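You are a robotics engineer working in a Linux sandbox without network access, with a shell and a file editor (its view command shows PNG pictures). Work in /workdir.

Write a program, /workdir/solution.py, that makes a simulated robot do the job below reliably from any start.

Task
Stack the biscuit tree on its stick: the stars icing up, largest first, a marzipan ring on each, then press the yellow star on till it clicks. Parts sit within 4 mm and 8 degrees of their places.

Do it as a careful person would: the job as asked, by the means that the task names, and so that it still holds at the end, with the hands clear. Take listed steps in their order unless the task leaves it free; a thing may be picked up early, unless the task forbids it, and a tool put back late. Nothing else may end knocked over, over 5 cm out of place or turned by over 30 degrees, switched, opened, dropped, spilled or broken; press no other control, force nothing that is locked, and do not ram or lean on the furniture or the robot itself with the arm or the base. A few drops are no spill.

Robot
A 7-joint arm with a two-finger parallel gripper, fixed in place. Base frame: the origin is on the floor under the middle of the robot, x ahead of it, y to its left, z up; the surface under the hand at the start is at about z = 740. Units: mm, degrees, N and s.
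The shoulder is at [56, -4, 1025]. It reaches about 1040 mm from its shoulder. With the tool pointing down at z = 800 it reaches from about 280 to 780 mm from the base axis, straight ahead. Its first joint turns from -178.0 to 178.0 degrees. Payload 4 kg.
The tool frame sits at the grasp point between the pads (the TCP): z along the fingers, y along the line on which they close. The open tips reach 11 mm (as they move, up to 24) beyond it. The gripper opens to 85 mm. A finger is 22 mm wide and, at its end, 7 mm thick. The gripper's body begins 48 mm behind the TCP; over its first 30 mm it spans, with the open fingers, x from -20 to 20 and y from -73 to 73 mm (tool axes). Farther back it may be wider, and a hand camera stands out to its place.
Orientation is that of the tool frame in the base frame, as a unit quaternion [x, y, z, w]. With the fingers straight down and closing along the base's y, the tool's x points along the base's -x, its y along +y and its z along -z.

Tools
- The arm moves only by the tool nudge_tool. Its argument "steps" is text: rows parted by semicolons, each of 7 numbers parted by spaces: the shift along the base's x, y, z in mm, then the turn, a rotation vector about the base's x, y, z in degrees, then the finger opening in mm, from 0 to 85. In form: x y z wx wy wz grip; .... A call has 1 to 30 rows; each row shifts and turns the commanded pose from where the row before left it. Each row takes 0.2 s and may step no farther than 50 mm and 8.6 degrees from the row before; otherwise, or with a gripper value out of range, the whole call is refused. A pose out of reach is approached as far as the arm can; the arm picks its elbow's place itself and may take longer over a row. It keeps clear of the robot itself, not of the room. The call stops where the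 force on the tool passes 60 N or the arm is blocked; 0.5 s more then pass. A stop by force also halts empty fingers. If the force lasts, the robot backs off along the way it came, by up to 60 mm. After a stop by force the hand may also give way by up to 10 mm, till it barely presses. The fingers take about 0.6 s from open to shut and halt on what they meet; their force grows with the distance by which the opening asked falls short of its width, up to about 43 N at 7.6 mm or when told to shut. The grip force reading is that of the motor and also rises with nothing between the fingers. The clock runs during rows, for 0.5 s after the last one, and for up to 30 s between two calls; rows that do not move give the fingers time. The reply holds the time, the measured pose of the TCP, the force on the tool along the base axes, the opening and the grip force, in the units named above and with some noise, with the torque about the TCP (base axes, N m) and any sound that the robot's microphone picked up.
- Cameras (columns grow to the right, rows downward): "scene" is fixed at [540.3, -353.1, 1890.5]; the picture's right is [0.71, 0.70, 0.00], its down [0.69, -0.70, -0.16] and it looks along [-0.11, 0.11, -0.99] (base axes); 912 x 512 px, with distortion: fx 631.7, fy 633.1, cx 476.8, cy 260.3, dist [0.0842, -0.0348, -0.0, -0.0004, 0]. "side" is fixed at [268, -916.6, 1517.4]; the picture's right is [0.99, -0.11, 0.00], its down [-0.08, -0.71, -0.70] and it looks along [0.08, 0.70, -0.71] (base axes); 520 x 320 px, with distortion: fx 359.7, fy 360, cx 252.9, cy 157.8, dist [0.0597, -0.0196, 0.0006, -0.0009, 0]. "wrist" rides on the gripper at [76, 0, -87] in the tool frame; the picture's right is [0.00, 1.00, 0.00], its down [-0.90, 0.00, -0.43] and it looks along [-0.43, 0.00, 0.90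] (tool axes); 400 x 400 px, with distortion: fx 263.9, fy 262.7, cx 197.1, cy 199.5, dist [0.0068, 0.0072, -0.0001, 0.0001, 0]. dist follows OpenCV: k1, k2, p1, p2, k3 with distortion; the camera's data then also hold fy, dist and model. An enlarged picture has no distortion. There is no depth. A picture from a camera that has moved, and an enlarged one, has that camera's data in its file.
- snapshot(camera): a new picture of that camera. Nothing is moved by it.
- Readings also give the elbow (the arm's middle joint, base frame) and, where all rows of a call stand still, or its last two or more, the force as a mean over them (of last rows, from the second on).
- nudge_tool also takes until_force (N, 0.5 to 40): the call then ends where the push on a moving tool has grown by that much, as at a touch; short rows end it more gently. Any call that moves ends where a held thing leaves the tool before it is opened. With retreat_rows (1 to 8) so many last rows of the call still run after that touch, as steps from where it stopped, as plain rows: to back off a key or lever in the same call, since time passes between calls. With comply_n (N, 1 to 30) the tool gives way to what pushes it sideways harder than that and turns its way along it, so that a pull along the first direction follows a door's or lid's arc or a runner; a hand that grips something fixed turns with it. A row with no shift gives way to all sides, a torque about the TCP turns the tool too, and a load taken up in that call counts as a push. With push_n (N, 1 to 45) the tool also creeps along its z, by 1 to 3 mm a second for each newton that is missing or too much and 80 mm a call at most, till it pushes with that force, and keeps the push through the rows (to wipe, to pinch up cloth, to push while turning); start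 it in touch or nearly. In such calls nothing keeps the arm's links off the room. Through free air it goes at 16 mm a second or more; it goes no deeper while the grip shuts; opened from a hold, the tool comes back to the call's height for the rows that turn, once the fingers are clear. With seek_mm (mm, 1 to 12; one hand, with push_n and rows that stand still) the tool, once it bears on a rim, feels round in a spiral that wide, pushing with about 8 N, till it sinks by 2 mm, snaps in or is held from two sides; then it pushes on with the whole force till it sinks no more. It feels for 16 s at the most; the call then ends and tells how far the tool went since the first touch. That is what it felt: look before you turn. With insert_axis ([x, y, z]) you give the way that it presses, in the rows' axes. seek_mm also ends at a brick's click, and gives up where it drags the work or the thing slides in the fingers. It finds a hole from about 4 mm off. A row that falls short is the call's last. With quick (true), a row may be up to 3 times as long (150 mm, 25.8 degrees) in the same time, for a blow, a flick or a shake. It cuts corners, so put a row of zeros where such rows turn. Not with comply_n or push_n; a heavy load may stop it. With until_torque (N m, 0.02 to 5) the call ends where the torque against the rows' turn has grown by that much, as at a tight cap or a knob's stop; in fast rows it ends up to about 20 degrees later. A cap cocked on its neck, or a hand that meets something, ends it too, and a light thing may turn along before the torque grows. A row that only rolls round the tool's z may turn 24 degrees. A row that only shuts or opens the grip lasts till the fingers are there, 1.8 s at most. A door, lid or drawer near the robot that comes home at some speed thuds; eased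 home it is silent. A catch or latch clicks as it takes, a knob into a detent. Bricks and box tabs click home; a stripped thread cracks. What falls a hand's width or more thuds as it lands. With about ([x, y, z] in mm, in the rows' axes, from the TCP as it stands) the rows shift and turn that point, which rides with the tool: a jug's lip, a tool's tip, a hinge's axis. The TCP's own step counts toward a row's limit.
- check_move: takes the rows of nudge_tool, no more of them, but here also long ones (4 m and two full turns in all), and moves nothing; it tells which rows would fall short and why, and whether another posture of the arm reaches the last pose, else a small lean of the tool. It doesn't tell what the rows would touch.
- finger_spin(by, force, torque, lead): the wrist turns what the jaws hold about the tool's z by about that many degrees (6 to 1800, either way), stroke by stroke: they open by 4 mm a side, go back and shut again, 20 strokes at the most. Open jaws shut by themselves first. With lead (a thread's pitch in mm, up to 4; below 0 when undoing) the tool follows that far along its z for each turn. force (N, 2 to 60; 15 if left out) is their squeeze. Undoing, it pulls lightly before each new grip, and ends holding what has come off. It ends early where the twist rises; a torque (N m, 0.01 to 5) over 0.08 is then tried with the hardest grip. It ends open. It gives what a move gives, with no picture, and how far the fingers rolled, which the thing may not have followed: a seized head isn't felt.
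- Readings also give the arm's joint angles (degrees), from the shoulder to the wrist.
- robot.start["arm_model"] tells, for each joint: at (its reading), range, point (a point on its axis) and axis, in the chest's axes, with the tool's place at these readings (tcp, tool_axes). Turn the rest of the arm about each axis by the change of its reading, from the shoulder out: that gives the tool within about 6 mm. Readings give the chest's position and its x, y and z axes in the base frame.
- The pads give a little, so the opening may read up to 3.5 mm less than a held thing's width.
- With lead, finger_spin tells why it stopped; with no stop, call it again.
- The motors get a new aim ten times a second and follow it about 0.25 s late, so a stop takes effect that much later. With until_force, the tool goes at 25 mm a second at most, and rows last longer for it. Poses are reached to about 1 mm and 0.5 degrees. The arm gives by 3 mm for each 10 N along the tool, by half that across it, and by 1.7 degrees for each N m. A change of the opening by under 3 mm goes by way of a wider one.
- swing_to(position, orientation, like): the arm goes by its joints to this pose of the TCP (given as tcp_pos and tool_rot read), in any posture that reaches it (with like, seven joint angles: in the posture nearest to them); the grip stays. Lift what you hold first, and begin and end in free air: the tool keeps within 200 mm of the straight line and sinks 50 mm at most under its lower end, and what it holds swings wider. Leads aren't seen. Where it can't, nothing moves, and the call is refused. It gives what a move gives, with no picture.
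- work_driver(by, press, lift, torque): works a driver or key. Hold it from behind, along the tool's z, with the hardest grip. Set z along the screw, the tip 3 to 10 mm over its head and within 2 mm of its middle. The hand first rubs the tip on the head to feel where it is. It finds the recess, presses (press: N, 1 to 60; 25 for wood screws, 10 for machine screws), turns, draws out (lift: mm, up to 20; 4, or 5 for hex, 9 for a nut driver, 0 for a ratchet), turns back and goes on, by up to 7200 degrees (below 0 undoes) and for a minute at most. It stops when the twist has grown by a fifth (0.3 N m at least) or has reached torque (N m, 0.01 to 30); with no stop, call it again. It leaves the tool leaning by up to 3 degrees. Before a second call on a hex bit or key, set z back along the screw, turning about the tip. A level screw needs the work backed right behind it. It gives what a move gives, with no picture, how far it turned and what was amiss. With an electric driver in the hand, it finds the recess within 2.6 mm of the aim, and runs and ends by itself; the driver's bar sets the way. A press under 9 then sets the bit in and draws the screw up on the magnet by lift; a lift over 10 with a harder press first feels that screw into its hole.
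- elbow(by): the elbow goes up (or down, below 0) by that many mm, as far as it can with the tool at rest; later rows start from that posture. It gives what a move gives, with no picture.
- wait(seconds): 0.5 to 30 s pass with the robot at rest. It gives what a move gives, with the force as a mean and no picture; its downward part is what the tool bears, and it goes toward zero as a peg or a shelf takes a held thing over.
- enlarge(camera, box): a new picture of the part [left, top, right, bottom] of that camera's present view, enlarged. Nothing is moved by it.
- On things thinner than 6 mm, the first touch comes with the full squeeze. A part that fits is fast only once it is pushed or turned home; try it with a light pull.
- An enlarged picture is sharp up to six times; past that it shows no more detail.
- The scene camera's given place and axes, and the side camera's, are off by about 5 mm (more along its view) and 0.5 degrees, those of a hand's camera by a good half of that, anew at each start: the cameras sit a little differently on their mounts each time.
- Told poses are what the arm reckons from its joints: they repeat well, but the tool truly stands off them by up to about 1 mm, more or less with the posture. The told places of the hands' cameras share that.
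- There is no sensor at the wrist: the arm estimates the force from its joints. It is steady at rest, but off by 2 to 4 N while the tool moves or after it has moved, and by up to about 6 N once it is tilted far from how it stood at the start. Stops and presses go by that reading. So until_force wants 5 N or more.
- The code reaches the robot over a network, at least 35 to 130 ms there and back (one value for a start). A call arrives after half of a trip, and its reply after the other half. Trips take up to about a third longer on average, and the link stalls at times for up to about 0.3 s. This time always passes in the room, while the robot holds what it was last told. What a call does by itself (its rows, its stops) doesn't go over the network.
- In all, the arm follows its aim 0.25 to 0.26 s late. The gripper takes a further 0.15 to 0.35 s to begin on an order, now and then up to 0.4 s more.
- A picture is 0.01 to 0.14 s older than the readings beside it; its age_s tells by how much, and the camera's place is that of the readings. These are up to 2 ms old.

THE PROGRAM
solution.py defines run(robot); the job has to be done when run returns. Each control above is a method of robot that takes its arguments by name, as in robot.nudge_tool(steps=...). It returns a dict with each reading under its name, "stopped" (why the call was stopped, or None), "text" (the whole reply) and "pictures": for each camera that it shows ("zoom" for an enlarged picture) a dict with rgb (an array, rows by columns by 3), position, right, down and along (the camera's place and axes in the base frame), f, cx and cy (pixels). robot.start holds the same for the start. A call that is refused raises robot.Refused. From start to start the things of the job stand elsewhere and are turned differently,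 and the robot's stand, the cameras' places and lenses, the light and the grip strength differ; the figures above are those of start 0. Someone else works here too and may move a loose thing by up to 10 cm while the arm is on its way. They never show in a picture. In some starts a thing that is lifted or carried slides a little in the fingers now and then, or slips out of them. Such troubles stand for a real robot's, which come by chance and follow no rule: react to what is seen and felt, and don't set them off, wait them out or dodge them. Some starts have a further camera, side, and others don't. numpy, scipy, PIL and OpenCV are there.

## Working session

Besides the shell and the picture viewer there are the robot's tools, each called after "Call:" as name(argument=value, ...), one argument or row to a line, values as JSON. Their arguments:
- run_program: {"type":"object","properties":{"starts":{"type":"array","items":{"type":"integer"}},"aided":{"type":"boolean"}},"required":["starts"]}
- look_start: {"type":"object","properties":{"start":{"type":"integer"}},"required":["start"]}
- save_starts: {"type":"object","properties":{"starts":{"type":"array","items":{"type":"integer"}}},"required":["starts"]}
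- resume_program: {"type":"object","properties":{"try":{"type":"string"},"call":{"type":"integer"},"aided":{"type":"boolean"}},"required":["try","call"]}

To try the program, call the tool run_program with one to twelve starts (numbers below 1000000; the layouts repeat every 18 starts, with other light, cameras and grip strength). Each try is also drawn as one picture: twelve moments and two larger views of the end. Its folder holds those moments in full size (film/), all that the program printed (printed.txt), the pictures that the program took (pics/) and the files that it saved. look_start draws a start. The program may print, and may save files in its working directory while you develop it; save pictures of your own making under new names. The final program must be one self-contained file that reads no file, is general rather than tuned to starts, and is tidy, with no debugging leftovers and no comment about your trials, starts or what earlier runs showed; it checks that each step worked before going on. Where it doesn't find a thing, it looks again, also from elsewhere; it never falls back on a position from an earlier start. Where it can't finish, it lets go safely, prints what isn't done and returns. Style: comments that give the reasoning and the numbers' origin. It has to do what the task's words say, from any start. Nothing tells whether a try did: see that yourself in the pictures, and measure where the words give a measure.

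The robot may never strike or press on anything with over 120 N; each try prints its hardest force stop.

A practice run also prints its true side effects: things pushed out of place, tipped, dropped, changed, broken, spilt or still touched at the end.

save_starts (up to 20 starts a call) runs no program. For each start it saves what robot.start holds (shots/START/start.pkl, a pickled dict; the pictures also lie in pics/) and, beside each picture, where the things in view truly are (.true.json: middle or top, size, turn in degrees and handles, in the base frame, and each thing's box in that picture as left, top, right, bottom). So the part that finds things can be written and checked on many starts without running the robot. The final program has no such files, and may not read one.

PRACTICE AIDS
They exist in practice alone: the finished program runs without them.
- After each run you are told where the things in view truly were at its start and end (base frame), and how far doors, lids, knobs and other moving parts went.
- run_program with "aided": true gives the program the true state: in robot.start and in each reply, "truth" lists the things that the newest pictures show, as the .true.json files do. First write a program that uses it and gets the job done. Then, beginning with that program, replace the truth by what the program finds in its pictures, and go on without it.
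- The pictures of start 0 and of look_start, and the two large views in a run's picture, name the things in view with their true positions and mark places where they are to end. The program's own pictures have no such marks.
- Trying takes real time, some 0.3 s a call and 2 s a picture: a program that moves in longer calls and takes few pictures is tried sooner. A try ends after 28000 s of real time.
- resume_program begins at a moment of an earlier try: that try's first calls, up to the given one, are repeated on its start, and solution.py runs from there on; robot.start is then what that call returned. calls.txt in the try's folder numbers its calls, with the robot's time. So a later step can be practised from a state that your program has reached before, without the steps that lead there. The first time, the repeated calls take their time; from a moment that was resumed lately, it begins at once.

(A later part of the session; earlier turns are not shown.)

```bash
cd /workdir && cat src/c_finding.py src/d_planning.py
```

```text
# ---------------------------------------------------------------------------------------------- finding things
class Thing:
    """A loose part and where it was last seen. To the hand it is an upright cylinder to keep out of."""

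    def __init__(self, part, p, top, strength):
        self.part, self.p, self.top, self.strength = part, p, top, strength
        self.checked, self.awkward, self.failures = False, False, 0


def level_grid(centre, half, cell):
    steps = np.arange(-half, half + cell / 2, cell)
    return np.dstack([*np.meshgrid(steps, steps), np.zeros((len(steps),) * 2)]) + centre


def top_down(view, image, grid):
    """An image laid on a level grid; 0 where the picture doesn't show the grid, or only at a glancing angle."""
    uv = view.project(grid)
    return sample(image, uv) * (view.shows(uv) & (unit(view.camera.p - grid)[..., 2] > 0.62))


def extent(view, pixels, z):
    """A patch laid on the level z: its middle, area, the variances and axes of its filled outline, and that outline."""
    corner = pixels.min(0) - 1
    mask = np.zeros((pixels.max(0) - corner + 2)[::-1], np.uint8)
    mask[tuple((pixels - corner).T[::-1])] = 1
    mask = cv2.resize(mask, None, fx=3, fy=3, interpolation=cv2.INTER_NEAREST)
    contour = max(cv2.findContours(mask, cv2.RETR_EXTERNAL, cv2.CHAIN_APPROX_NONE)[0], key=len)[:, 0]
    points = view.on_level((contour - 1) / 3 + corner, z)
    origin = points.mean(0)
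    m = cv2.moments((points - origin)[:, :2].astype(np.float32))
    area = max(m["m00"], 1e-6)
    variances, axes = np.linalg.eigh(np.array([[m["mu20"], m["mu11"]], [m["mu11"], m["mu02"]]]) / area)
    return origin + [m["m10"] / area, m["m01"] / area, 0], area, np.maximum(variances, 1e-6), axes, points


def nearest_star(size):
    return min(STARS, key=lambda star: abs(star.size - size))


def off_boards(boards, points):
    """How far places are outside the nearest board's edge; below 0 on a board."""
    gaps = [(np.abs(board.inv()(points)[..., :2]) - BOARD[:2] / 2).max(-1) for board in boards]
    return np.min(gaps + [np.full(np.shape(points)[:-1], 1e3)], axis=0)


def icing_patches(view, boards):
    """The green patches that the picture shows whole: their pixels, middle and the size of their star."""
    green = view.colour("green") > 0.5
    solid = cv2.morphologyEx(green.astype(np.uint8), cv2.MORPH_OPEN, np.ones((2, 2)))
    hidden = cv2.dilate(view.hidden, disc(5))
    for pixels in view.blobs(green & (cv2.dilate(solid, disc(5)) > 0)):
        if view.shows(pixels).all() and not view.lookup(hidden, pixels).any():
            raised = off_boards(boards, view.on_level(pixels, COUNTER + 28)).min() < 0
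            p, area, variances, _, _ = extent(view, pixels, COUNTER + STAR_THICK + BOARD[2] * raised)
            # The icing's standard deviation along its longest axis tells the size; blur takes 0.7 px off it.
            deviation = np.sqrt(variances[1]) + 0.7 / view.scale(p)
            size = np.interp(deviation, [0, 7.4, 9.2, 11.4, 13.4, 19.1, 38], [10, 48, 58, 68, 78, 108, 208])
            if 38 < size < 122 and area > 150:
                yield pixels, p, size


def spots(evidence, grid, least, radius=11):
    """Places on a map of 2 mm cells where a patch stands out, and how strongly. By default it is as large as a ring."""
    r = norm(level_grid(0, 2 * round(radius), 2)) / radius
    core, around = r <= 1, (r > 1.45) & (r <= 2)
    score = cv2.filter2D(evidence, -1, core / core.sum() - around / around.sum())
    peaks = (score > least) & (score == cv2.dilate(score, disc(21)))
    return zip(grid[peaks], score[peaks])


def sightings(view, boards, missing=None):
    """The loose parts that a wide picture shows. A star that is missing may have fallen on its icing."""
    found = [(nearest_star(size), p, 1.0) for _, p, size in icing_patches(view, boards)]
    grid = level_grid(view.on_level(view.size / 2, COUNTER + 15), 760, 2)
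    bright = ramp(view.rgb[..., 0], 50, 80).astype(np.float32)
    green, yellow, cream, crust = (top_down(view, view.colour(c) * (1 if c == "green" else bright), grid)
                                   for c in ("green", "yellow", "cream", "crust"))
    # Where icing blurs into biscuit, or yellow into grey, the mixture looks like another material.
    free = cv2.dilate(cv2.erode((green > 0.5).astype(np.uint8), disc(3)), disc(9)) == 0
    toppers = sorted(spots(yellow * free, grid, 0.18), key=lambda spot: -spot[1])       # from above it is a thin plate
    found += [(TOPPER, p, min(0.4 + strength, 1)) for i, (p, strength) in enumerate(toppers)
              if all(norm(p - other) > 45 for other, _ in toppers[:i])]
    icing = grid[~free][::7]
    for p, strength in spots(cream * free, grid, 0.45):
        if all(norm(p - other) > 30 for other, _ in toppers):
            found.append((RING, p, strength / 2 if (norm(icing - p) < 14).any() else strength))   # or a star's side
    if missing in STARS:
        found += [(missing._replace(overturned=True), p, strength)
                  for p, strength in spots(crust * free, grid, 0.5, 0.3 * missing.size)]
    things = []
    for part, p, strength in found:
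        if norm(p[:2]) > REACH or unit(view.camera.p - p)[2] < 0.62:
            continue
        edge = off_boards(boards, p)
        floor = COUNTER + BOARD[2] * (edge < 0)
        p = view.on_level(view.project(p), floor + (part.height if part.kind == "star" else part.height / 2))
        top = floor + (RING_SIZE if part == RING else part.height)                  # a ring may stand on its rim
        if part.kind == "star" and -5 < edge < part.size / 2 + 5:
            top = COUNTER + 46                                                      # a star may lean on the board
        things.append(Thing(part, np.r_[p[:2], floor + part.height / 2], top, strength))
    return things


def find_stand(view):
    """The red patch that is as large and as round as the stand's base."""
    for pixels in sorted(view.blobs(view.colour("red") > 0.5), key=len, reverse=True)[:6]:
        points = view.on_level(pixels, COUNTER + BASE_HEIGHT)[:, :2].astype(np.float32)
        centre, radius = cv2.minEnclosingCircle(points)
        if abs(radius - BASE_RADIUS) < 10 and cv2.contourArea(cv2.convexHull(points)) > 0.8 * np.pi * radius ** 2:
            return np.array([*centre, COUNTER])
    return None


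def find_tip(view, tip, cov, length):
    """The stick's tip, within 14 mm of where it is thought to be, and the pixels of its outline; or None twice."""
    stick, best = stick_shape(length), (0.5, None, None)
    # Beside the wooden rim of a board it is hard to find by colour, so it is also tried where it should be.
    for search in (0, 14):
        found = fit(view, stick, Pose(p=tip), cov, search, slack=3.5)
        points, _, edges, ok = find_edges(view, stick, found.pose, 3)
        below = -found.pose.inv()(points)[:, 2]
        if found.match > best[0] and ok[below < 3].sum() > max(2, (below < 3).sum() / 2):
            best = found.match + 0.03, found, edges[ok & (below < length - 1)]
    return best[1:]


def fit_board(view, board, span):
    """Shift a board by up to span mm to where its wooden rim is most yellow against its paper.

    Returns the pose and the share of the rim that was seen to be so."""
    s = np.linspace(-0.9, 0.9, 24)
    lines = [np.vstack([np.c_[s * x, s * 0 + k * y, s * 0] for k in (1, -1)] +
                       [np.c_[s * 0 + k * x, s * y, s * 0] for k in (1, -1)]) + BOARD[2] * UP
             for x, y in (BOARD[:2] / 2 - BOARD_RIM / 2, BOARD[:2] / 2 - BOARD_RIM - 3.5)]
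    for span in (span, span / 3, span / 9):
        shifts = level_grid(0, span, span / 4).reshape(-1, 3)
        poses = [Pose(rz(yaw) @ board.R, board.p + shift) for yaw in np.linspace(-1, 1, 5) * span / 5 for shift in shifts]
        rim, paper = (view.project(np.array([pose(line) for pose in poses])) for line in lines)
        step = (sample(view.yellowness, rim) - sample(view.yellowness, paper)) * view.shows(rim)
        step = np.clip(step, 0, 0.6) * ramp(sample(view.rgb, paper)[..., 2] / (sample(view.rgb, rim)[..., 2] + 1), 1, 1.2)
        # What the picture doesn't show stays as it was.
        best = np.argmax(step.mean(1) - [4e-4 * norm(pose(lines[0]) - board(lines[0])).mean() for pose in poses])
        board = poses[best]
    return board, (step[best] > 0.08).mean()


def find_boards(view, around):
    """Boards are found by their wooden rims on a map of 4 mm cells."""
    grid, patch = level_grid([*around[:2], COUNTER + BOARD[2]], 640, 4), level_grid(0, 200, 4)
    wood = top_down(view, view.colour("wood"), grid)
    best, best_yaw = np.zeros_like(wood), np.zeros_like(wood)
    for yaw in range(0, 180, 2):
        edge = off_boards([Pose(rz(yaw))], patch) + BOARD_RIM / 2
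        rim, beside = np.abs(edge) < 4, (np.abs(edge) > 8) & (np.abs(edge) < 18)
        score = cv2.filter2D(wood, -1, rim / rim.sum() - beside / beside.sum())
        best_yaw[score > best], best = yaw, np.maximum(best, score)
    boards = []
    while best.max() > 0.15:
        i = np.unravel_index(best.argmax(), best.shape)
        board, share = fit_board(view, Pose(rz(best_yaw[i]), grid[i] - BOARD[2] * UP), 8)
        if share > 0.5:
            boards.append(board)
        best[norm(grid - grid[i]) < BOARD[1]] = 0
    return boards


def find_clutter(view, stand):
    """Places, 20 mm apart, on warm-coloured things that are larger than any part and smaller than the floor."""
    grid = level_grid(stand + 30 * UP, 760, 4)
    warm = top_down(view, ((view.yellowness + view.redness > 0.42) & (view.redness > 0.08)).astype(np.float32), grid)
    warm = (warm > 0.5) & (norm((grid - stand)[..., :2]) > BASE_RADIUS + 20)
    _, labels, stats, _ = cv2.connectedComponentsWithStats(cv2.morphologyEx(warm.astype(np.uint8), cv2.MORPH_OPEN, disc(7)))
    area = stats[:, cv2.CC_STAT_AREA][labels[::5, ::5]] * 16
    return grid[::5, ::5][(area > 2500) & (area < 20000)]


# ---------------------------------------------------------------------------------------------- measuring a part
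def lowest(part, pose):
    return min(pose(piece)[:, 2].min() for _, pieces in shape_of(part) for piece in pieces)


def resting(view, part, R, p, floor):
    """The pose, seen in the same direction as p, in which a part that is turned by R rests on a level."""
    return Pose(R, view.on_level(view.project(p), floor - lowest(part, Pose(R))))


def star_guesses(view, p, boards, floor):
    """The star nearest to p. Its icing's foreshortening gives its slant, but not which end is up."""
    for pixels, middle, size in sorted(icing_patches(view, boards), key=lambda patch: norm(patch[1] - p))[:1]:
        size *= (view.camera.p[2] - floor - STAR_THICK) / (view.camera.p[2] - middle[2])
        sight = unit(view.camera.p - middle)
        across = tipping(UP, sight)
        outline_seen = ((extent(view, pixels, middle[2])[4] - middle) @ across)[:, :2]
        m = cv2.moments(outline_seen.astype(np.float32))
        variances, axes = np.linalg.eigh([[m["mu20"], m["mu11"]], [m["mu11"], m["mu02"]]])
        slant = np.degrees(np.arccos(np.sqrt(variances[0] / variances[1])))
        normals = [turn(across[:, :2] @ axes[:, 1] * angle) @ sight for angle in (slant, -slant)]
        for normal in [UP] + normals:
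            plane = tipping(UP, normal)
            x, y = np.linalg.solve((across.T @ plane)[:2, :2], outline_seen.T)
            R = plane @ rz(np.degrees(np.angle(((x + 1j * y) ** 6).sum())) / 6)
            for part in {nearest_star(size - 2.5), nearest_star(size + 2.5)}:
                yield part, resting(view, part, R, middle - normal * STAR_THICK / 2, floor)


def guesses(view, thing, boards, floor):
    """The ways in which a thing may be lying on a level, as (part, pose): the usual ones, and the others."""
    part = thing.part
    if part in STARS:
        return [list(star_guesses(view, thing.p, boards, floor))]
    if part == RING:
        usual, other = [np.eye(3)], [rz(yaw) @ rx(90) for yaw in range(0, 180, 20)]
        other += [rz(yaw) @ rx(45) for yaw in range(0, 360, 45)]
    elif part == TOPPER:
        usual = [rz(yaw) for yaw in range(0, 180, 20)]
        other = [rz(yaw) @ rx(99.5) @ rz(roll) for yaw in range(0, 360, 20) for roll in (7, -7)]   # on socket and points
    else:
        usual = [rz(yaw) for yaw in range(0, 60, 12)]
        other = [rz(side) @ rx(22) @ rz(-side) @ R for side in range(0, 360, 45) for R in usual]
    return [[(part, resting(view, part, R, thing.p, floor)) for R in group] for group in (usual, other)]


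def measure(view, thing, room):
    """Which part a thing is and how it lies, from an enlarged picture: (part, Fit), or None if nothing fits."""
    best = None
    for floor in room.floors(view, thing.p):
        for group in guesses(view, thing, room.boards, floor):
            for part, guess in group:
                slant, height = (8, 5) if part.kind == "star" else (1.5 if part == TOPPER or guess.R[2, 2] > 0.99 else 6, 2)
                found = fit(view, shape_of(part), guess, spread([15, 15, height], [slant, slant, 15]), 18)
                # A star of the wrong size fits as well, but 30 mm or more above or below where it could lie.
                highest = max(floor, COUNTER + BOARD[2] * (off_boards(room.boards, found.pose.p) < 8))
                grounded = max(COUNTER, floor - 22) - 14 < lowest(part, found.pose) < highest + 14
                loose = part._replace(overturned=False) in TREE[room.stacked:] and norm((found.pose.p - room.tip)[:2]) > 12
                if grounded and loose and found.match > (best[1].match if best else 0.45):
                    best = part, found
            if best and best[1].match > 0.75:
                return best
    return best


# ---------------------------------------------------------------------------------------------- the arm
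# From the arm's model. With its third joint at 0 the elbow is up and the other six follow from the pose.
SHOULDER = np.array([60.0, 0.0, 1024.8])
UPPER_ARM, FOREARM, HAND = 420.8, 314.3, 309.5
# The joints' ranges, less what keeps the arm off itself and out of its stretched-out postures.
JOINT_LOW = np.array([-165, -6, -1, 15, -125, 10, -171])
JOINT_HIGH = np.array([165, 110, 1, 133, 125, 112, 171])


def joints_for(tool):
    wrist = tool.p - HAND * tool.R[:, 2] - SHOULDER
    span = np.clip(norm(wrist), UPPER_ARM - FOREARM + 1, UPPER_ARM + FOREARM - 0.01)
    elbow = np.degrees(np.arccos((span ** 2 - UPPER_ARM ** 2 - FOREARM ** 2) / (2 * UPPER_ARM * FOREARM)))
    shoulder = angle_between(UP, wrist) - np.degrees(np.arcsin(FOREARM * np.sin(np.radians(elbow)) / span))
    rest = (rz(bearing(wrist)) @ ry(shoulder + elbow)).T @ tool.R
    return np.array([bearing(wrist), shoulder, 0, elbow, -bearing(rest[:, 2]), angle_between(UP, rest[:, 2]),
                     bearing(rest[2])])


def tool_at(q):
    upper = rz(q[0]) @ ry(q[1])
    fore = upper @ ry(q[3])
    R = fore @ rz(-q[4]) @ ry(q[5]) @ rz(180 - q[6])
    return Pose(R, SHOULDER + UPPER_ARM * upper[:, 2] + FOREARM * fore[:, 2] + HAND * R[:, 2])
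< truncated lines 268-335 >
...== TOPPER else self.bare()))

    def tiers(self):
        """The radius and the top of the stand's base and of each part on it."""
        tiers = [(BASE_RADIUS, COUNTER + BASE_HEIGHT)]
        for part in TREE[:self.stacked]:
            tiers.append((part.size / 2, tiers[-1][1] + part.height))
        return tiers

    def floors(self, view, p):
        """The levels on which a thing that is seen towards p may lie. One that was dropped may be on the tree."""
        tiers = [top for radius, top in self.tiers()[::-1]
                 if radius > RING_SIZE / 2 and norm((view.on_level(view.project(p), top) - self.tip)[:2]) < radius]
        return tiers + [COUNTER + BOARD[2] * (off_boards(self.boards, p) < 0)]

    def posts(self, without):
        """Upright cylinders as x, y, radius and top. Clutter is taken to be as tall as a candle."""
        posts = [[*self.tip[:2], *tier] for tier in [(2 * STICK_RADIUS, self.tip[2])] + self.tiers()]
        posts += [[*thing.p[:2], thing.part.size / 2, thing.top] for thing in self.things
                  if thing is not without and thing.strength > 0.55]
        return np.array(posts + [[*p[:2], 18, COUNTER + 100] for p in self.clutter])

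    def overlaps(self, points, margins, without=None, tree=True):
        """For each margin, how far the points are under the top of anything that is within it sideways."""
        posts = self.posts(without)[0 if tree else 2 + self.stacked:]
        middle = points[:, :2].mean(0)
        posts = posts[norm(posts[:, :2] - middle) - posts[:, 2] < norm(points[:, :2] - middle).max() + max(margins)]
        gaps = np.c_[norm(points[:, None, :2] - posts[:, :2]) - posts[:, 2], off_boards(self.boards, points)]
        under = np.r_[posts[:, 3], COUNTER + BOARD[2]] - points[:, 2:]
        return np.array([under[gaps < margin].max(initial=COUNTER - points[:, 2].min()) for margin in margins])

    def risk(self, tool, opening, without=None, tree=True):
        """A cost for coming near to anything: over 30 where the hand may touch, 0 with 20 mm to spare."""
        local, gap = hand_points(opening)
        points = tool(local) - gap[:, None] * UP
        points = points[points[:, 2] < max(self.tip[2], points[:, 2].min()) + 1]
        return ramp(self.overlaps(points, (-4, 0, 2.5, 5, 10, 20), without, tree), 0.3, 3) @ [60, 40, 20, 4, 1.5, 0.5]

    def route(self, start, goal, opening, held=np.zeros((0, 3))):
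        """Poses from start to goal. The joints turn evenly, and the hand rises to pass everything by 30 mm."""
        q, to = joints_for(start), joints_for(goal)
        count = 4 + int(max(norm(goal.p - start.p) / 20, np.abs(to - q).max() / 5))
        path = [start] + [tool_at(q + (to - q) * share) for share in np.linspace(0, 1, count)[1:-1]] + [goal]
        if len(held):
            # A part is carried low and raised beside the stand: should it slip, it falls neither far nor on the tree.
            low, high = sorted((start.p[2], goal.p[2]))
            near = [norm((tool(held) - self.tip)[:, :2]).min() < BASE_RADIUS for tool in path]
            path = [Pose(tool.R, [*tool.p[:2], high if over else low]) for tool, over in zip(path, near)]
        points = np.vstack([hand_points(opening)[0], held])
        # The tallest part may have been moved to anywhere since it was seen.
        lift = np.array([max(0, self.overlaps(tool(points), [30])[0] + 14,
                             COUNTER + BOARD[2] + TOPPER_HEIGHT + 6 - tool(points)[:, 2].min()) for tool in path])
        lift = (lift - 12 * np.maximum(np.abs(np.subtract.outer(range(count), range(count))) - 1, 0)).max(1)
        return [tool.moved(rise * UP) for tool, rise in zip(path, lift)] + [goal]

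    def hide_before(self, view, thing):
        """Blank out of a slanting view what stands between the camera and a thing."""
        for x, y, radius, top in self.posts(thing):
            post = lathe([(radius, thing.p[2] - thing.part.height / 2), (radius, top)], 12) + [x, y, 0]
            apart = [x, y] - thing.p[:2]
            if top > thing.p[2] and norm(apart) > radius + 8 and view.depth(post).min() > 10 \
                    and unit(apart) @ unit((view.camera.p - thing.p)[:2]) > 0.5:
                view.hide([post])
        for board in self.boards:
            nearer = thing.p + unit(view.camera.p - thing.p)
            if thing.part.size / 4 < off_boards([board], nearer) < off_boards([board], thing.p) \
                    and (thing.part.kind != "star" or thing.top < COUNTER + BOARD[2]):
                view.hide([board(block(*np.outer(BOARD[:2] / 2 + 1.5, (1, -1)), 0, BOARD[2]))])

    def follow_stand(self, view, least):
        """The stand is loose too. Follow it where a picture shows that it has moved by so much at least."""
        grid = level_grid(self.stand() + BASE_HEIGHT * UP, 180, 4)
        beyond = norm((grid - self.tip)[..., :2]) > BASE_RADIUS + 6
        far = top_down(view, view.colour("red"), grid)[beyond].sum() * 16 > 200
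        found = fit(view, BASE_SHAPE, Pose(p=self.stand()), spread([60, 60, 0.1], 0.1), 110 * far, slack=8)
        shift = (found.pose.p - self.stand()) * [1, 1, 0]
        seen = found.match * view.shows(view.project(found.pose(BASE_SHAPE[0][1][0]))).mean()
        if seen > 0.35 and norm(shift) > least / seen:
            self.tip = self.tip + shift

    def free_places(self, near):
        """Places on the counter or a board, among the parts and within easy reach, the roomiest first."""
        grid = level_grid(self.stand(), 300, 20).reshape(-1, 3)
        posts, edge = self.posts(None), off_boards(self.boards, grid)
        room = np.minimum((norm(grid[:, None, :2] - posts[:, :2]) - posts[:, 2]).min(1), np.abs(edge))
        # Only what lies between the stand and the boards is sure to be counter.
        known = np.vstack([self.stand() + lathe([(160, 0)], 8)]
                          + [board(block(*np.outer(BOARD[:2] / 2, (1, -1)), 0)) for board in self.boards])
        score = np.minimum(np.minimum(room, -off_outline(known[:, :2], grid[:, :2])), 110)
        score -= np.abs(norm(grid[:, :2]) - 580) / 6 + norm(grid - near) / 20
        return (grid + np.outer(edge < 0, BOARD[2] * UP))[np.argsort(-score)]

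    def note(self, view):
        """Bring the list of things up to date with a wide picture."""
        self.follow_stand(view, 8)
        tree = view.project(self.tip - np.linspace(self.bare(), STICK_TOP, 30)[:, None] * UP)
        for seen in sightings(view, self.boards, self.missing):
            # What shows of the stacked parts is not loose. Only a missing part is looked for close to them.
            keep_off = 14 if self.missing and seen.part.kind == self.missing.kind else 32
            if self.stacked and norm(tree - view.project(seen.p)).min() < keep_off * view.scale(self.seat(RING)):
                continue
            if seen.part not in STARS and (norm((self.clutter - seen.p)[:, :2]) < 30).any():
                seen.strength /= 4
            same = [thing for thing in self.things if norm(thing.p[:2] - seen.p[:2]) < 10 + seen.part.size / 2
                    and (thing.part.kind, thing.part.overturned) == (seen.part.kind, seen.part.overturned)]
            if not same:
                self.things.append(seen)
                continue
            thing = min(same, key=lambda thing: norm(thing.p - seen.p))
            if not thing.checked or norm(thing.p[:2] - seen.p[:2]) > 12:
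                thing.part, thing.p, thing.top, thing.checked = seen.part, seen.p, seen.top, False
                thing.strength = max(thing.strength, seen.strength)
        self.things = [thing for thing in self.things if not is_gone(view, thing)]


def is_gone(view, thing):
    """Whether a picture shows a thing's place from above, with next to nothing of its colour there."""
    grid = level_grid(thing.p, 20, 2)
    uv = view.project(grid)
    if not view.shows(uv).all() or unit(view.camera.p - thing.p)[2] < 0.75:
        return False
    return sample(view.colour(shape_of(thing.part)[0][0]), uv).sum() * 4 < 60


# ---------------------------------------------------------------------------------------------- grasps
Grasp = namedtuple("Grasp", "hold width cost")   # hold: the tool's pose in the part's frame
FINGER_ROOM = 11.0                               # the fingers come and go so much wider than the part


def grasp_at(corner, azimuth, lean, width, cost):
    """The grasp that has the pads' lowest corners on either side of this point of the part."""
    R = leaning(azimuth, lean)
    return Grasp(Pose(R, np.array(corner) - R @ [np.sign(lean) * PAD_HALF, 0, tip_reach(width)]), width, cost)


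def star_grasps(size):
    notch, tip = star_flank(size)
    shoulder = rz(30)[:2, :2] @ tip
    flare = 30 + bearing(tip - notch)
    for lean in (-55, -45, -30, -15, 15, 20, 25, 30, 35, 40, 45, 55, 65, 75):
        # Over two neighbouring points, turned so that one pad lies flat on a flank: that keeps a large star level.
        # The pads cover both points' shoulders, and stay back from the next points, which stand square to them.
        slope = np.radians(lean % 90)
        front = min(2 * PAD_HALF * np.cos(slope), 9 / np.tan(slope))
        best = np.interp(lean % 90, [25, 45, 65], [2, -3, -9])
        back = max(best, front + 0.12 * size + 6.5 - shoulder[0])
        for azimuth in (31.5 + flare, 28.5 - flare) if back * np.tan(slope) < 3 else ():
            corner = rz(30) @ [-shoulder[0], 0, -4] - rz(azimuth)[:, 0] * back
            yield grasp_at(corner, azimuth, lean, 2 * shoulder[1] * np.cos(np.radians(flare)),
                           min(abs(lean - 20) / 8, 3) + (back - best) / 2 + (size < 70))
        # A small star fits between the fingers from point to point, and so hangs by its middle.
        if size + FINGER_ROOM < FULL_OPEN:
            yield grasp_at([0, (lean % 90 - 45) / 8, -4], 90, lean, size, abs(lean - 25) / 25)


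def ring_grasps():
    for lean in (-90, -75, -60, -50, -30, 10, 20, 30, 34, 38, 42, 46, 60, 75):
        ahead = np.sign(lean) * np.interp(abs(lean), [10, 38, 60, 90], [-5, 0, -0.5, 8])
        yield grasp_at([ahead, 0, -4.8], 0, lean, RING_SIZE, abs(lean - 28) / 25)
    # Pads that stay back from the middle hold less of the ring, but reach one that stands on its rim.
    yield grasp_at([-5, 0, -7], 0, 46, RING_SIZE, 5)


def topper_grasps():
    """By its faces, above the socket; or else, as when it has fallen over, from side to side or end to end."""
    for lean in (-40, -20, 0, 15, 25, 40):
        corner = [np.interp(lean, [-40, -15, 0, 15, 40], [3, 9, 0, -9, -3]), 0, -6]
        yield grasp_at(corner, 0, lean, TOPPER_PLATE, abs(lean - 15) / 25)
    for lean in (-70, -55, -45, -35, -20, 0, 20, 35, 45, 55, 70):
        for azimuth in (0, 90, 180, 270):
            level, width = (0, TOPPER_HEIGHT) if azimuth % 180 else (9.3, TOPPER_SIZE)
            grasp = grasp_at([(lean - 45 * np.sign(lean)) / 6, 0, -2], azimuth, lean, width, 6)
            hold = Pose(rz(90) @ ry(90), level * UP) @ grasp.hold
            yield Grasp(hold, width, grasp.cost + 3 * hold.R[2, 2])


@lru_cache(None)
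def grasps_of(part):
    """The ways to hold a part, and the turns that map the part onto itself."""
    if part.kind == "star":
        return list(star_grasps(part.size)), [rz(60 * i) for i in range(6)]
    if part == RING:
        return list(ring_grasps()), [rx(flip) @ rz(yaw) for flip in (0, 180) for yaw in range(0, 360, 6)]
    return list(topper_grasps()), [rz(0), rz(180)]


def stick_room(hold, width, length):
    """The gap between the hand and a stick that reaches so far up through the held part's middle."""
    gaps = [50.0]
    for points, _ in hand_solids(round(width)):
        points = hold(points).astype(np.float32)
        beside = points[points[:, 2] < length + 4, :2]
        if len(beside):
            gaps.append(-cv2.pointPolygonTest(cv2.convexHull(beside), (0, 0), True))
    return min(gaps) - STICK_RADIUS


def can_seat(room, part, hold, width):
    """Whether a part that is held like this can go down the stick, to within 5 mm of its seat."""
    if part.kind == "star" and unit(hold(CAMERA_P))[2] < 0.1:
        return False                             # seen edge-on, a star can't be measured in the fingers
    return (part == TOPPER or stick_room(hold, width, room.bare() - part.height / 2) > 3) \
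        and overhang(part, hold, width) < 5


def overhang(part, hold, width):
    """How far the fingers reach below a part that they hold level."""
    return max(0.0, -part.height / 2 - hold(np.vstack(pad_pieces(width)))[:, 2].min())


def placings(room, hold, width, low, high):
    """The ways to lower a part from high to low: (cost, yaw, joint angles at the top)."""
    options = []
    for yaw in range(0, 360, 15):
        tools = [Pose(rz(yaw), p) @ hold for p in (low, high)]
        cost = strain(*tools)
        if cost < np.inf:
            cost += room.risk(tools[0], min(width + FINGER_ROOM, FULL_OPEN), tree=norm((low - room.tip)[:2]) > 20)
            options.append((cost, yaw, joints_for(tools[1])))
    return [option for option in options if option[0] < 20]


def approach(tool):
    """The way from a grasp straight up, as far as the pads allow without rubbing."""
    return unit(UP - tool.R[:, 1] * tool.R[2, 1])


def plan_grasp(room, thing, pose):
    """The best Grasp for a part that lies in this pose, and the pose turned to suit it; None without any."""
    part, options = thing.part, []
    grasps, symmetries = grasps_of(part)
    for grasp in grasps:
        ways = placings(room, grasp.hold, grasp.width, room.seat(part), room.tip + 50 * UP)
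        # A hold that won't do for the stick still serves to lay the part where it is easier to take.
        if part.overturned:
            detour = np.interp(angle_between(grasp.hold.R[:, 2], -UP), [39, 40, 55], [25, 10, 0])   # leaning, it can turn it
        elif ways and can_seat(room, part, grasp.hold, grasp.width):
            gap = stick_room(grasp.hold, grasp.width, room.bare())
            detour = np.interp(gap, [3, 7, 12], [6, 2, 0]) * (part != TOPPER)
        else:
            detour = 25
        for symmetry in symmetries:
            turned = pose @ Pose(symmetry)
            tool = turned @ grasp.hold
            if tool.R[2, 2] < -0.55:
                q = joints_for(tool)
                onward = min((cost + travel(q, to) for cost, _, to in ways), default=0)
                cost = grasp.cost + detour + onward + strain(tool, tool.moved(110 * UP)) + 4 * abs(tool.R[2, 1])
                options.append((cost, grasp, turned))
    best, least = None, 70
    for cost, grasp, turned in sorted(options, key=lambda option: option[0]):
        if cost >= least:
            break
        cost += room.risk(turned @ grasp.hold, grasp.width + FINGER_ROOM, thing)
        if cost < least:
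            best, least = (grasp._replace(cost=cost), turned), cost
    return best
```

```bash
cd /workdir && cat src/e_hand.py; cat build.sh devwrap.py ed.py
```

```text
# ---------------------------------------------------------------------------------------------- the hand
class Mishap(Exception):
    """A step that didn't work, but may on another try."""


def tool_of(picture):
    """The hand camera's told place gives the tool's pose with more digits than the readings do."""
    return told_camera(picture) @ Pose(CAMERA_R, CAMERA_P).inv()


class Hand:
    """Moves and pictures. Rows are steps from the commanded pose, so that pose is kept here as the aim."""

    def __init__(self, robot):
        self.robot, self.reading = robot, robot.start
        self.aim, self.opening = self.measured(), FULL_OPEN
        self.mount, self.cast = Pose(CAMERA_R, CAMERA_P), (0, 0)
        self.lens = robot.start["pictures"]["wrist"]
        self.offset = tool_of(self.lens).p - self.aim.p
        self.strength = self.grip(0) / 0.8       # shut on each other, the fingers show 0.8 of their full force
        self.grip(FULL_OPEN)

    def measured(self):
        return Pose(Rotation.from_quat(self.reading["tool_rot"]).as_matrix(), self.reading["tcp_pos"])

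    def follow(self, path, **options):
        """Go through the poses, one a row. Returns whether the arm got to the end."""
        for first in range(0, len(path), 30):
            poses = [self.aim] + path[first:first + 30]
            rows = [[*(b.p - a.p), *turn_of(b.R @ a.R.T), self.opening] for a, b in zip(poses, poses[1:])]
            steps = ";".join(" ".join(f"{value:.3f}" for value in row) for row in rows)
            self.reading = self.robot.nudge_tool(steps=steps, **options)
            if self.reading["stopped"] or "out of reach" in self.reading["text"]:
                self.aim = self.measured()
                return False
            self.aim = poses[-1]
        return True

    def through(self, poses, step=24.0, **options):
        """Go in straight lines through the poses, by at most step mm and 7 degrees a row."""
        path = []
        for a, b in zip([self.aim] + poses, poses):
            shift, turning = b.p - a.p, turn_of(b.R @ a.R.T)
            count = int(np.ceil(max(norm(shift) / step, norm(turning) / 7) - 1e-3))
            path += [Pose(turn(turning * k / count) @ a.R, a.p + shift * k / count) for k in range(1, count + 1)]
        return self.follow(path, **options)

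    def move(self, *poses, **options):
        if not self.through(list(poses), **options):
            raise Mishap(f"a move was cut short ({self.reading['stopped'] or 'out of reach'})")

    def swing(self, goal):
        self.reading = self.robot.swing_to(position=goal.p.tolist(), like=joints_for(goal).tolist(),
                                           orientation=Rotation.from_matrix(goal.R).as_quat().tolist())
        self.aim = self.measured() if self.reading["stopped"] else goal
        if self.reading["stopped"]:
            raise Mishap(f"a swing was cut short ({self.reading['stopped']})")

    def grip(self, opening):
        """Set the opening and wait till the fingers rest, for they may start late. Returns their force."""
        self.opening = float(np.clip(opening, 0, FULL_OPEN))
        self.follow([self.aim])
        for _ in range(5):
            before = self.reading
            self.follow([self.aim])
            if abs(self.reading["grip_width"] - before["grip_width"]) < 0.5:
                break
        return (before["grasp_force"] + self.reading["grasp_force"]) / 2

    def holds(self):
        """Empty fingers at rest read 0.2 N at most, unless they are shut on each other."""
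        return self.reading["grasp_force"] > 0.4 and self.reading["grip_width"] > 5

    def look(self, points=None):
        """A view from the hand camera: the whole picture, or enlarged around these points."""
        if points is None:
            picture = self.robot.snapshot(camera="wrist")["pictures"]["wrist"]
        else:
            box = View(self.lens, self.aim @ self.mount).box(points)
            picture = self.robot.enlarge(camera="wrist", box=box)["pictures"]["zoom"]
        # The camera's told place stands off the readings by up to 1 mm, which changes slowly with the posture.
        self.offset += (tool_of(picture).p - self.measured().p - self.offset) / 3
        tool = tool_of(picture).moved(-self.offset)
        view = View(picture, tool @ self.mount, self.cast)
        view.tool = tool
        view.hide([tool(piece) for piece in finger_pieces(self.reading["grip_width"])])
        return view
#!/bin/sh
# build.sh [dev]
cat /workdir/src/[a-z]_*.py > /workdir/solution.py
[ "$1" = dev ] && cat /workdir/devwrap.py >> /workdir/solution.py
[ -n "$2" ] && cat /workdir/$2 >> /workdir/solution.py
python3 -m py_compile /workdir/solution.py && wc -l /workdir/solution.py
python3 /workdir/undefined.py


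# ======== development wrapper (not part of the final file)
import pickle as _pk, traceback as _tb, time as _time
np.set_printoptions(precision=1, suppress=True, linewidth=220)
_D = dict(truth=None, views=[], n=0, out=open('dev.txt', 'w'), job=None)
def _p(*a):
    j = _D['job']; print('%5.0f #%d' % (j.hand.reading['time'] if j else 0, _D['n']), *a, file=_D['out'], flush=True)
class _Robot:
    def __init__(s, r): s.r = r; s.start = r.start; s.Refused = r.Refused
    def __getattr__(s, name):
        def f(**kw):
            _D['n'] += 1
            try: r = getattr(s.r, name)(**kw)
            except s.r.Refused as e: _p('REFUSED', name, e); raise
            if r.get('pictures'): _D['truth'] = r.get('truth')
            if 'tcp_pos' in r:
                x = [l for l in r['text'].split('\n') if l.split(':')[0] not in ('time','tcp_pos','tool_rot','force','moment','grip_width','grasp_force','joint angles','elbow','chest position','chest axes',"joints allow a turn about the tool's z of") and 'mean' not in l]
                _p('   .', name[:5], r['tcp_pos'], 'F', r['force'], 'g', r['grip_width'], r['grasp_force'], np.round(r['joint angles']).astype(int), '!!' * bool(x), *x)
            return r
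        return f
_vi = View.__init__
def _vinit(s, picture, camera, cast=(0, 0)):
    _vi(s, picture, camera, cast); s._a = (picture, camera, cast); s._fits = []; s._truth = _D['truth']
View.__init__ = _vinit
_fit = fit
def fit(view, shape, guess, cov, search, slack=2.5):
    f = _fit(view, shape, guess, cov, search, slack); view._fits.append((shape, guess, cov, search, slack, f)); return f
_refit = refit
def refit(view, *a, **k):
    f = _refit(view, *a, **k); view._fits[-1] = view._fits[-1][:-1] + (f,); return f
def _keep(cls, name):
    g = getattr(cls, name)
    def f(s, *a, **k):
        v = g(s, *a, **k); v._name = '%d_%s_%d' % (len(_D['views']), _tb.extract_stack()[-2].name, _D['job'].room.stacked); _D['views'].append(v)
        for o in _D['views'][-6:-5]:
            if 'calib' not in o._name: o.colours = {}; o.rgb = o.redness = o.yellowness = None
        return v
    setattr(cls, name, f)
_keep(Hand, 'look'); _keep(Job, 'overview')
def _tell(v):
    o = [v._name]
    for col in dict.fromkeys(x[0][0][0] for x in v._fits):
        fs = [x for x in v._fits if x[0][0][0] == col]; sh, g, _, _, _, f = max(fs, key=lambda x: x[-1].match)
        o.append('%s n%d m%.2f p%s d%s tilt%.1f' % (col, len(fs), f.match, f.pose.p, f.pose.p - g.p, angle_between(UP, f.pose.R[:, 2] * np.sign(f.pose.R[2, 2]))))
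        T = [t for t in v._truth or [] if t['name'][:4] == dict(green='star', cream='marz', wood='tree', baked='star', red='tree').get(col, 'suga')]
        if T:
            c = [np.array(t['centre']) + [0, 0, 93 * (col == 'wood') - 94 * (col == 'red')] for t in T]; i = np.argmin(norm(np.array(c) - f.pose.p)); o.append('ERR%s t%d' % (f.pose.p - c[i], T[i]['tilt']))
    return ' '.join(o)
def _trace(name, after):
    g = getattr(Job, name)
    def f(s, *a, **k):
        try: r = g(s, *a, **k)
        except Mishap as e: _p('MISHAP', name, e, '|', _tell(_D['views'][-1])); raise
        _p(name, after(s, r, *a)); return r
    setattr(Job, name, f)
_last = lambda s, r, *a: _tell(_D['views'][-1])
for _n in ('inspect', 'reach_for', 'take', 'sight', 'over_tip'): _trace(_n, _last)
_trace('sees_seated', lambda s, r, *a: '%s %s' % (r, _tell(_D['views'][-1])))
_trace('calibrate', lambda s, r, *a: '%s %s tip %s\n%s' % (s.hand.mount.p - CAMERA_P, turn_of(CAMERA_R.T @ s.hand.mount.R).round(2).tolist(), s.room.tip, '\n'.join(_tell(v) for v in _D['views'] if 'calib' in v._name)))
_trace('take_stock', lambda s, r, *a: '%d boards %d clutter ' % (len(s.room.boards), len(s.room.clutter)) + ' '.join('%s%d%s%.1f' % (t.part.kind[0], t.part.size, t.p[:2].astype(int), t.strength) for t in s.room.things))
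for _n in ('free_hand', 'set_down', 'add'):
    if hasattr(Job, _n): _trace(_n, lambda s, r, *a: r)
_pg = plan_grasp
def plan_grasp(room, thing, pose, *a):
    r = _pg(room, thing, pose, *a)
    _p('plan', thing.part.kind, thing.part.size, r and 'cost %.1f lean %.0f width %.0f q%s' % (r[0].cost, angle_between(-UP, r[0].hold.R[:, 2]) * -np.sign(r[0].hold.R[2, 0]), r[0].width, joints_for(r[1] @ r[0].hold).round()))
    return r
_ji = Job.__init__
def _jinit(s, robot): _ji(s, robot); _D['job'] = s
Job.__init__ = _jinit
_run = run
def run(robot):
    t0 = _time.time(); c0 = _time.process_time()
    global print
    _print = print; print = lambda *a, **k: _print(*a, **k) if k else _p('PRINT', *a)
    try: _run(_Robot(robot))
    except Exception: _p(_tb.format_exc()); _print(_tb.format_exc()[-700:])
    P = lambda p: (p.R, p.p)
    _pk.dump([dict(name=v._name, picture=v._a[0], camera=P(v.camera), cast=v._a[2], tool=P(getattr(v, 'tool', Pose())), hidden=np.packbits(v.hidden), truth=v._truth,
                   fits=[(sh, P(g), c, se, sl, P(f.pose), f.match) for sh, g, c, se, sl, f in v._fits]) for v in _D['views']], open('log.pkl', 'wb'))
    _print('stacked', _D['job'].room.stacked, 'real %.0f cpu %.0f' % (_time.time() - t0, _time.process_time() - c0))
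def _B(s): a = unit((s.held() - s.hand.aim(CAMERA_P)) * [1, 1, 0]); return np.array([a, np.cross(UP, a), UP])
_f2 = lambda x: '[' + ' '.join('%.2f' % v for v in x) + ']'
_trace('aim_from_above', lambda s, r, part, aim: '%s%d corr%s wristtip%s %s' % (part.kind, part.size, _f2(_B(s) @ (r - aim)), _f2(_B(s) @ (aim - s.room.tip - UP * part.height / 2)), _tell(_D['views'][-1])))
_trace('align_scene', lambda s, r, b: '%s %s %s' % (s.aligned, s.room.stand() - b.p, _tell(_D['views'][-1])))
_trace('stand_from_above', _last)
_trace('follow_stand', lambda s, r: '%s %s' % (s.room.tip, _tell(_D['views'][-1])))
_sk = Job.sinks
def _sinks(s, part, goal):
    b = s.hold; r = _sk(s, part, goal); c = b @ s.hold.inv(); R = (s.hand.measured() @ b.inv()).R
    _p('sinks', r, part.kind + '%d' % part.size, 'z %.1f' % (goal[2] - s.room.tip[2] - part.height / 2), 'slid', _f2(_B(s) @ R @ c.p), 'tilt %.1f' % angle_between(c.R[:, 2], UP)); return r
Job.sinks = _sinks
_fo = Hand.follow
def _follow(s, path, **k):
    r = _fo(s, path, **k)
    if r and _D['job'] and _D['job'].hold is not None: _p('      lag', _f2(s.aim.p - s.measured().p), _tb.extract_stack()[-4].name, _tb.extract_stack()[-3].name)
    return r
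Hand.follow = _follow
def sub(f,a,b):
    import glob
    f=glob.glob(f'/workdir/src/{f}_*.py')[0]; s=open(f).read(); assert s.count(a)==1,(f,s.count(a),a[:70]); open(f,'w').write(s.replace(a,b))
def between(f,a,z,b):
    import glob
    f=glob.glob(f'/workdir/src/{f}_*.py')[0]; s=open(f).read(); assert s.count(a)==1,(f,s.count(a),a[:70]); i=s.index(a); j=s.index(z,i) if z else len(s); open(f,'w').write(s[:i]+b+s[j:])
```

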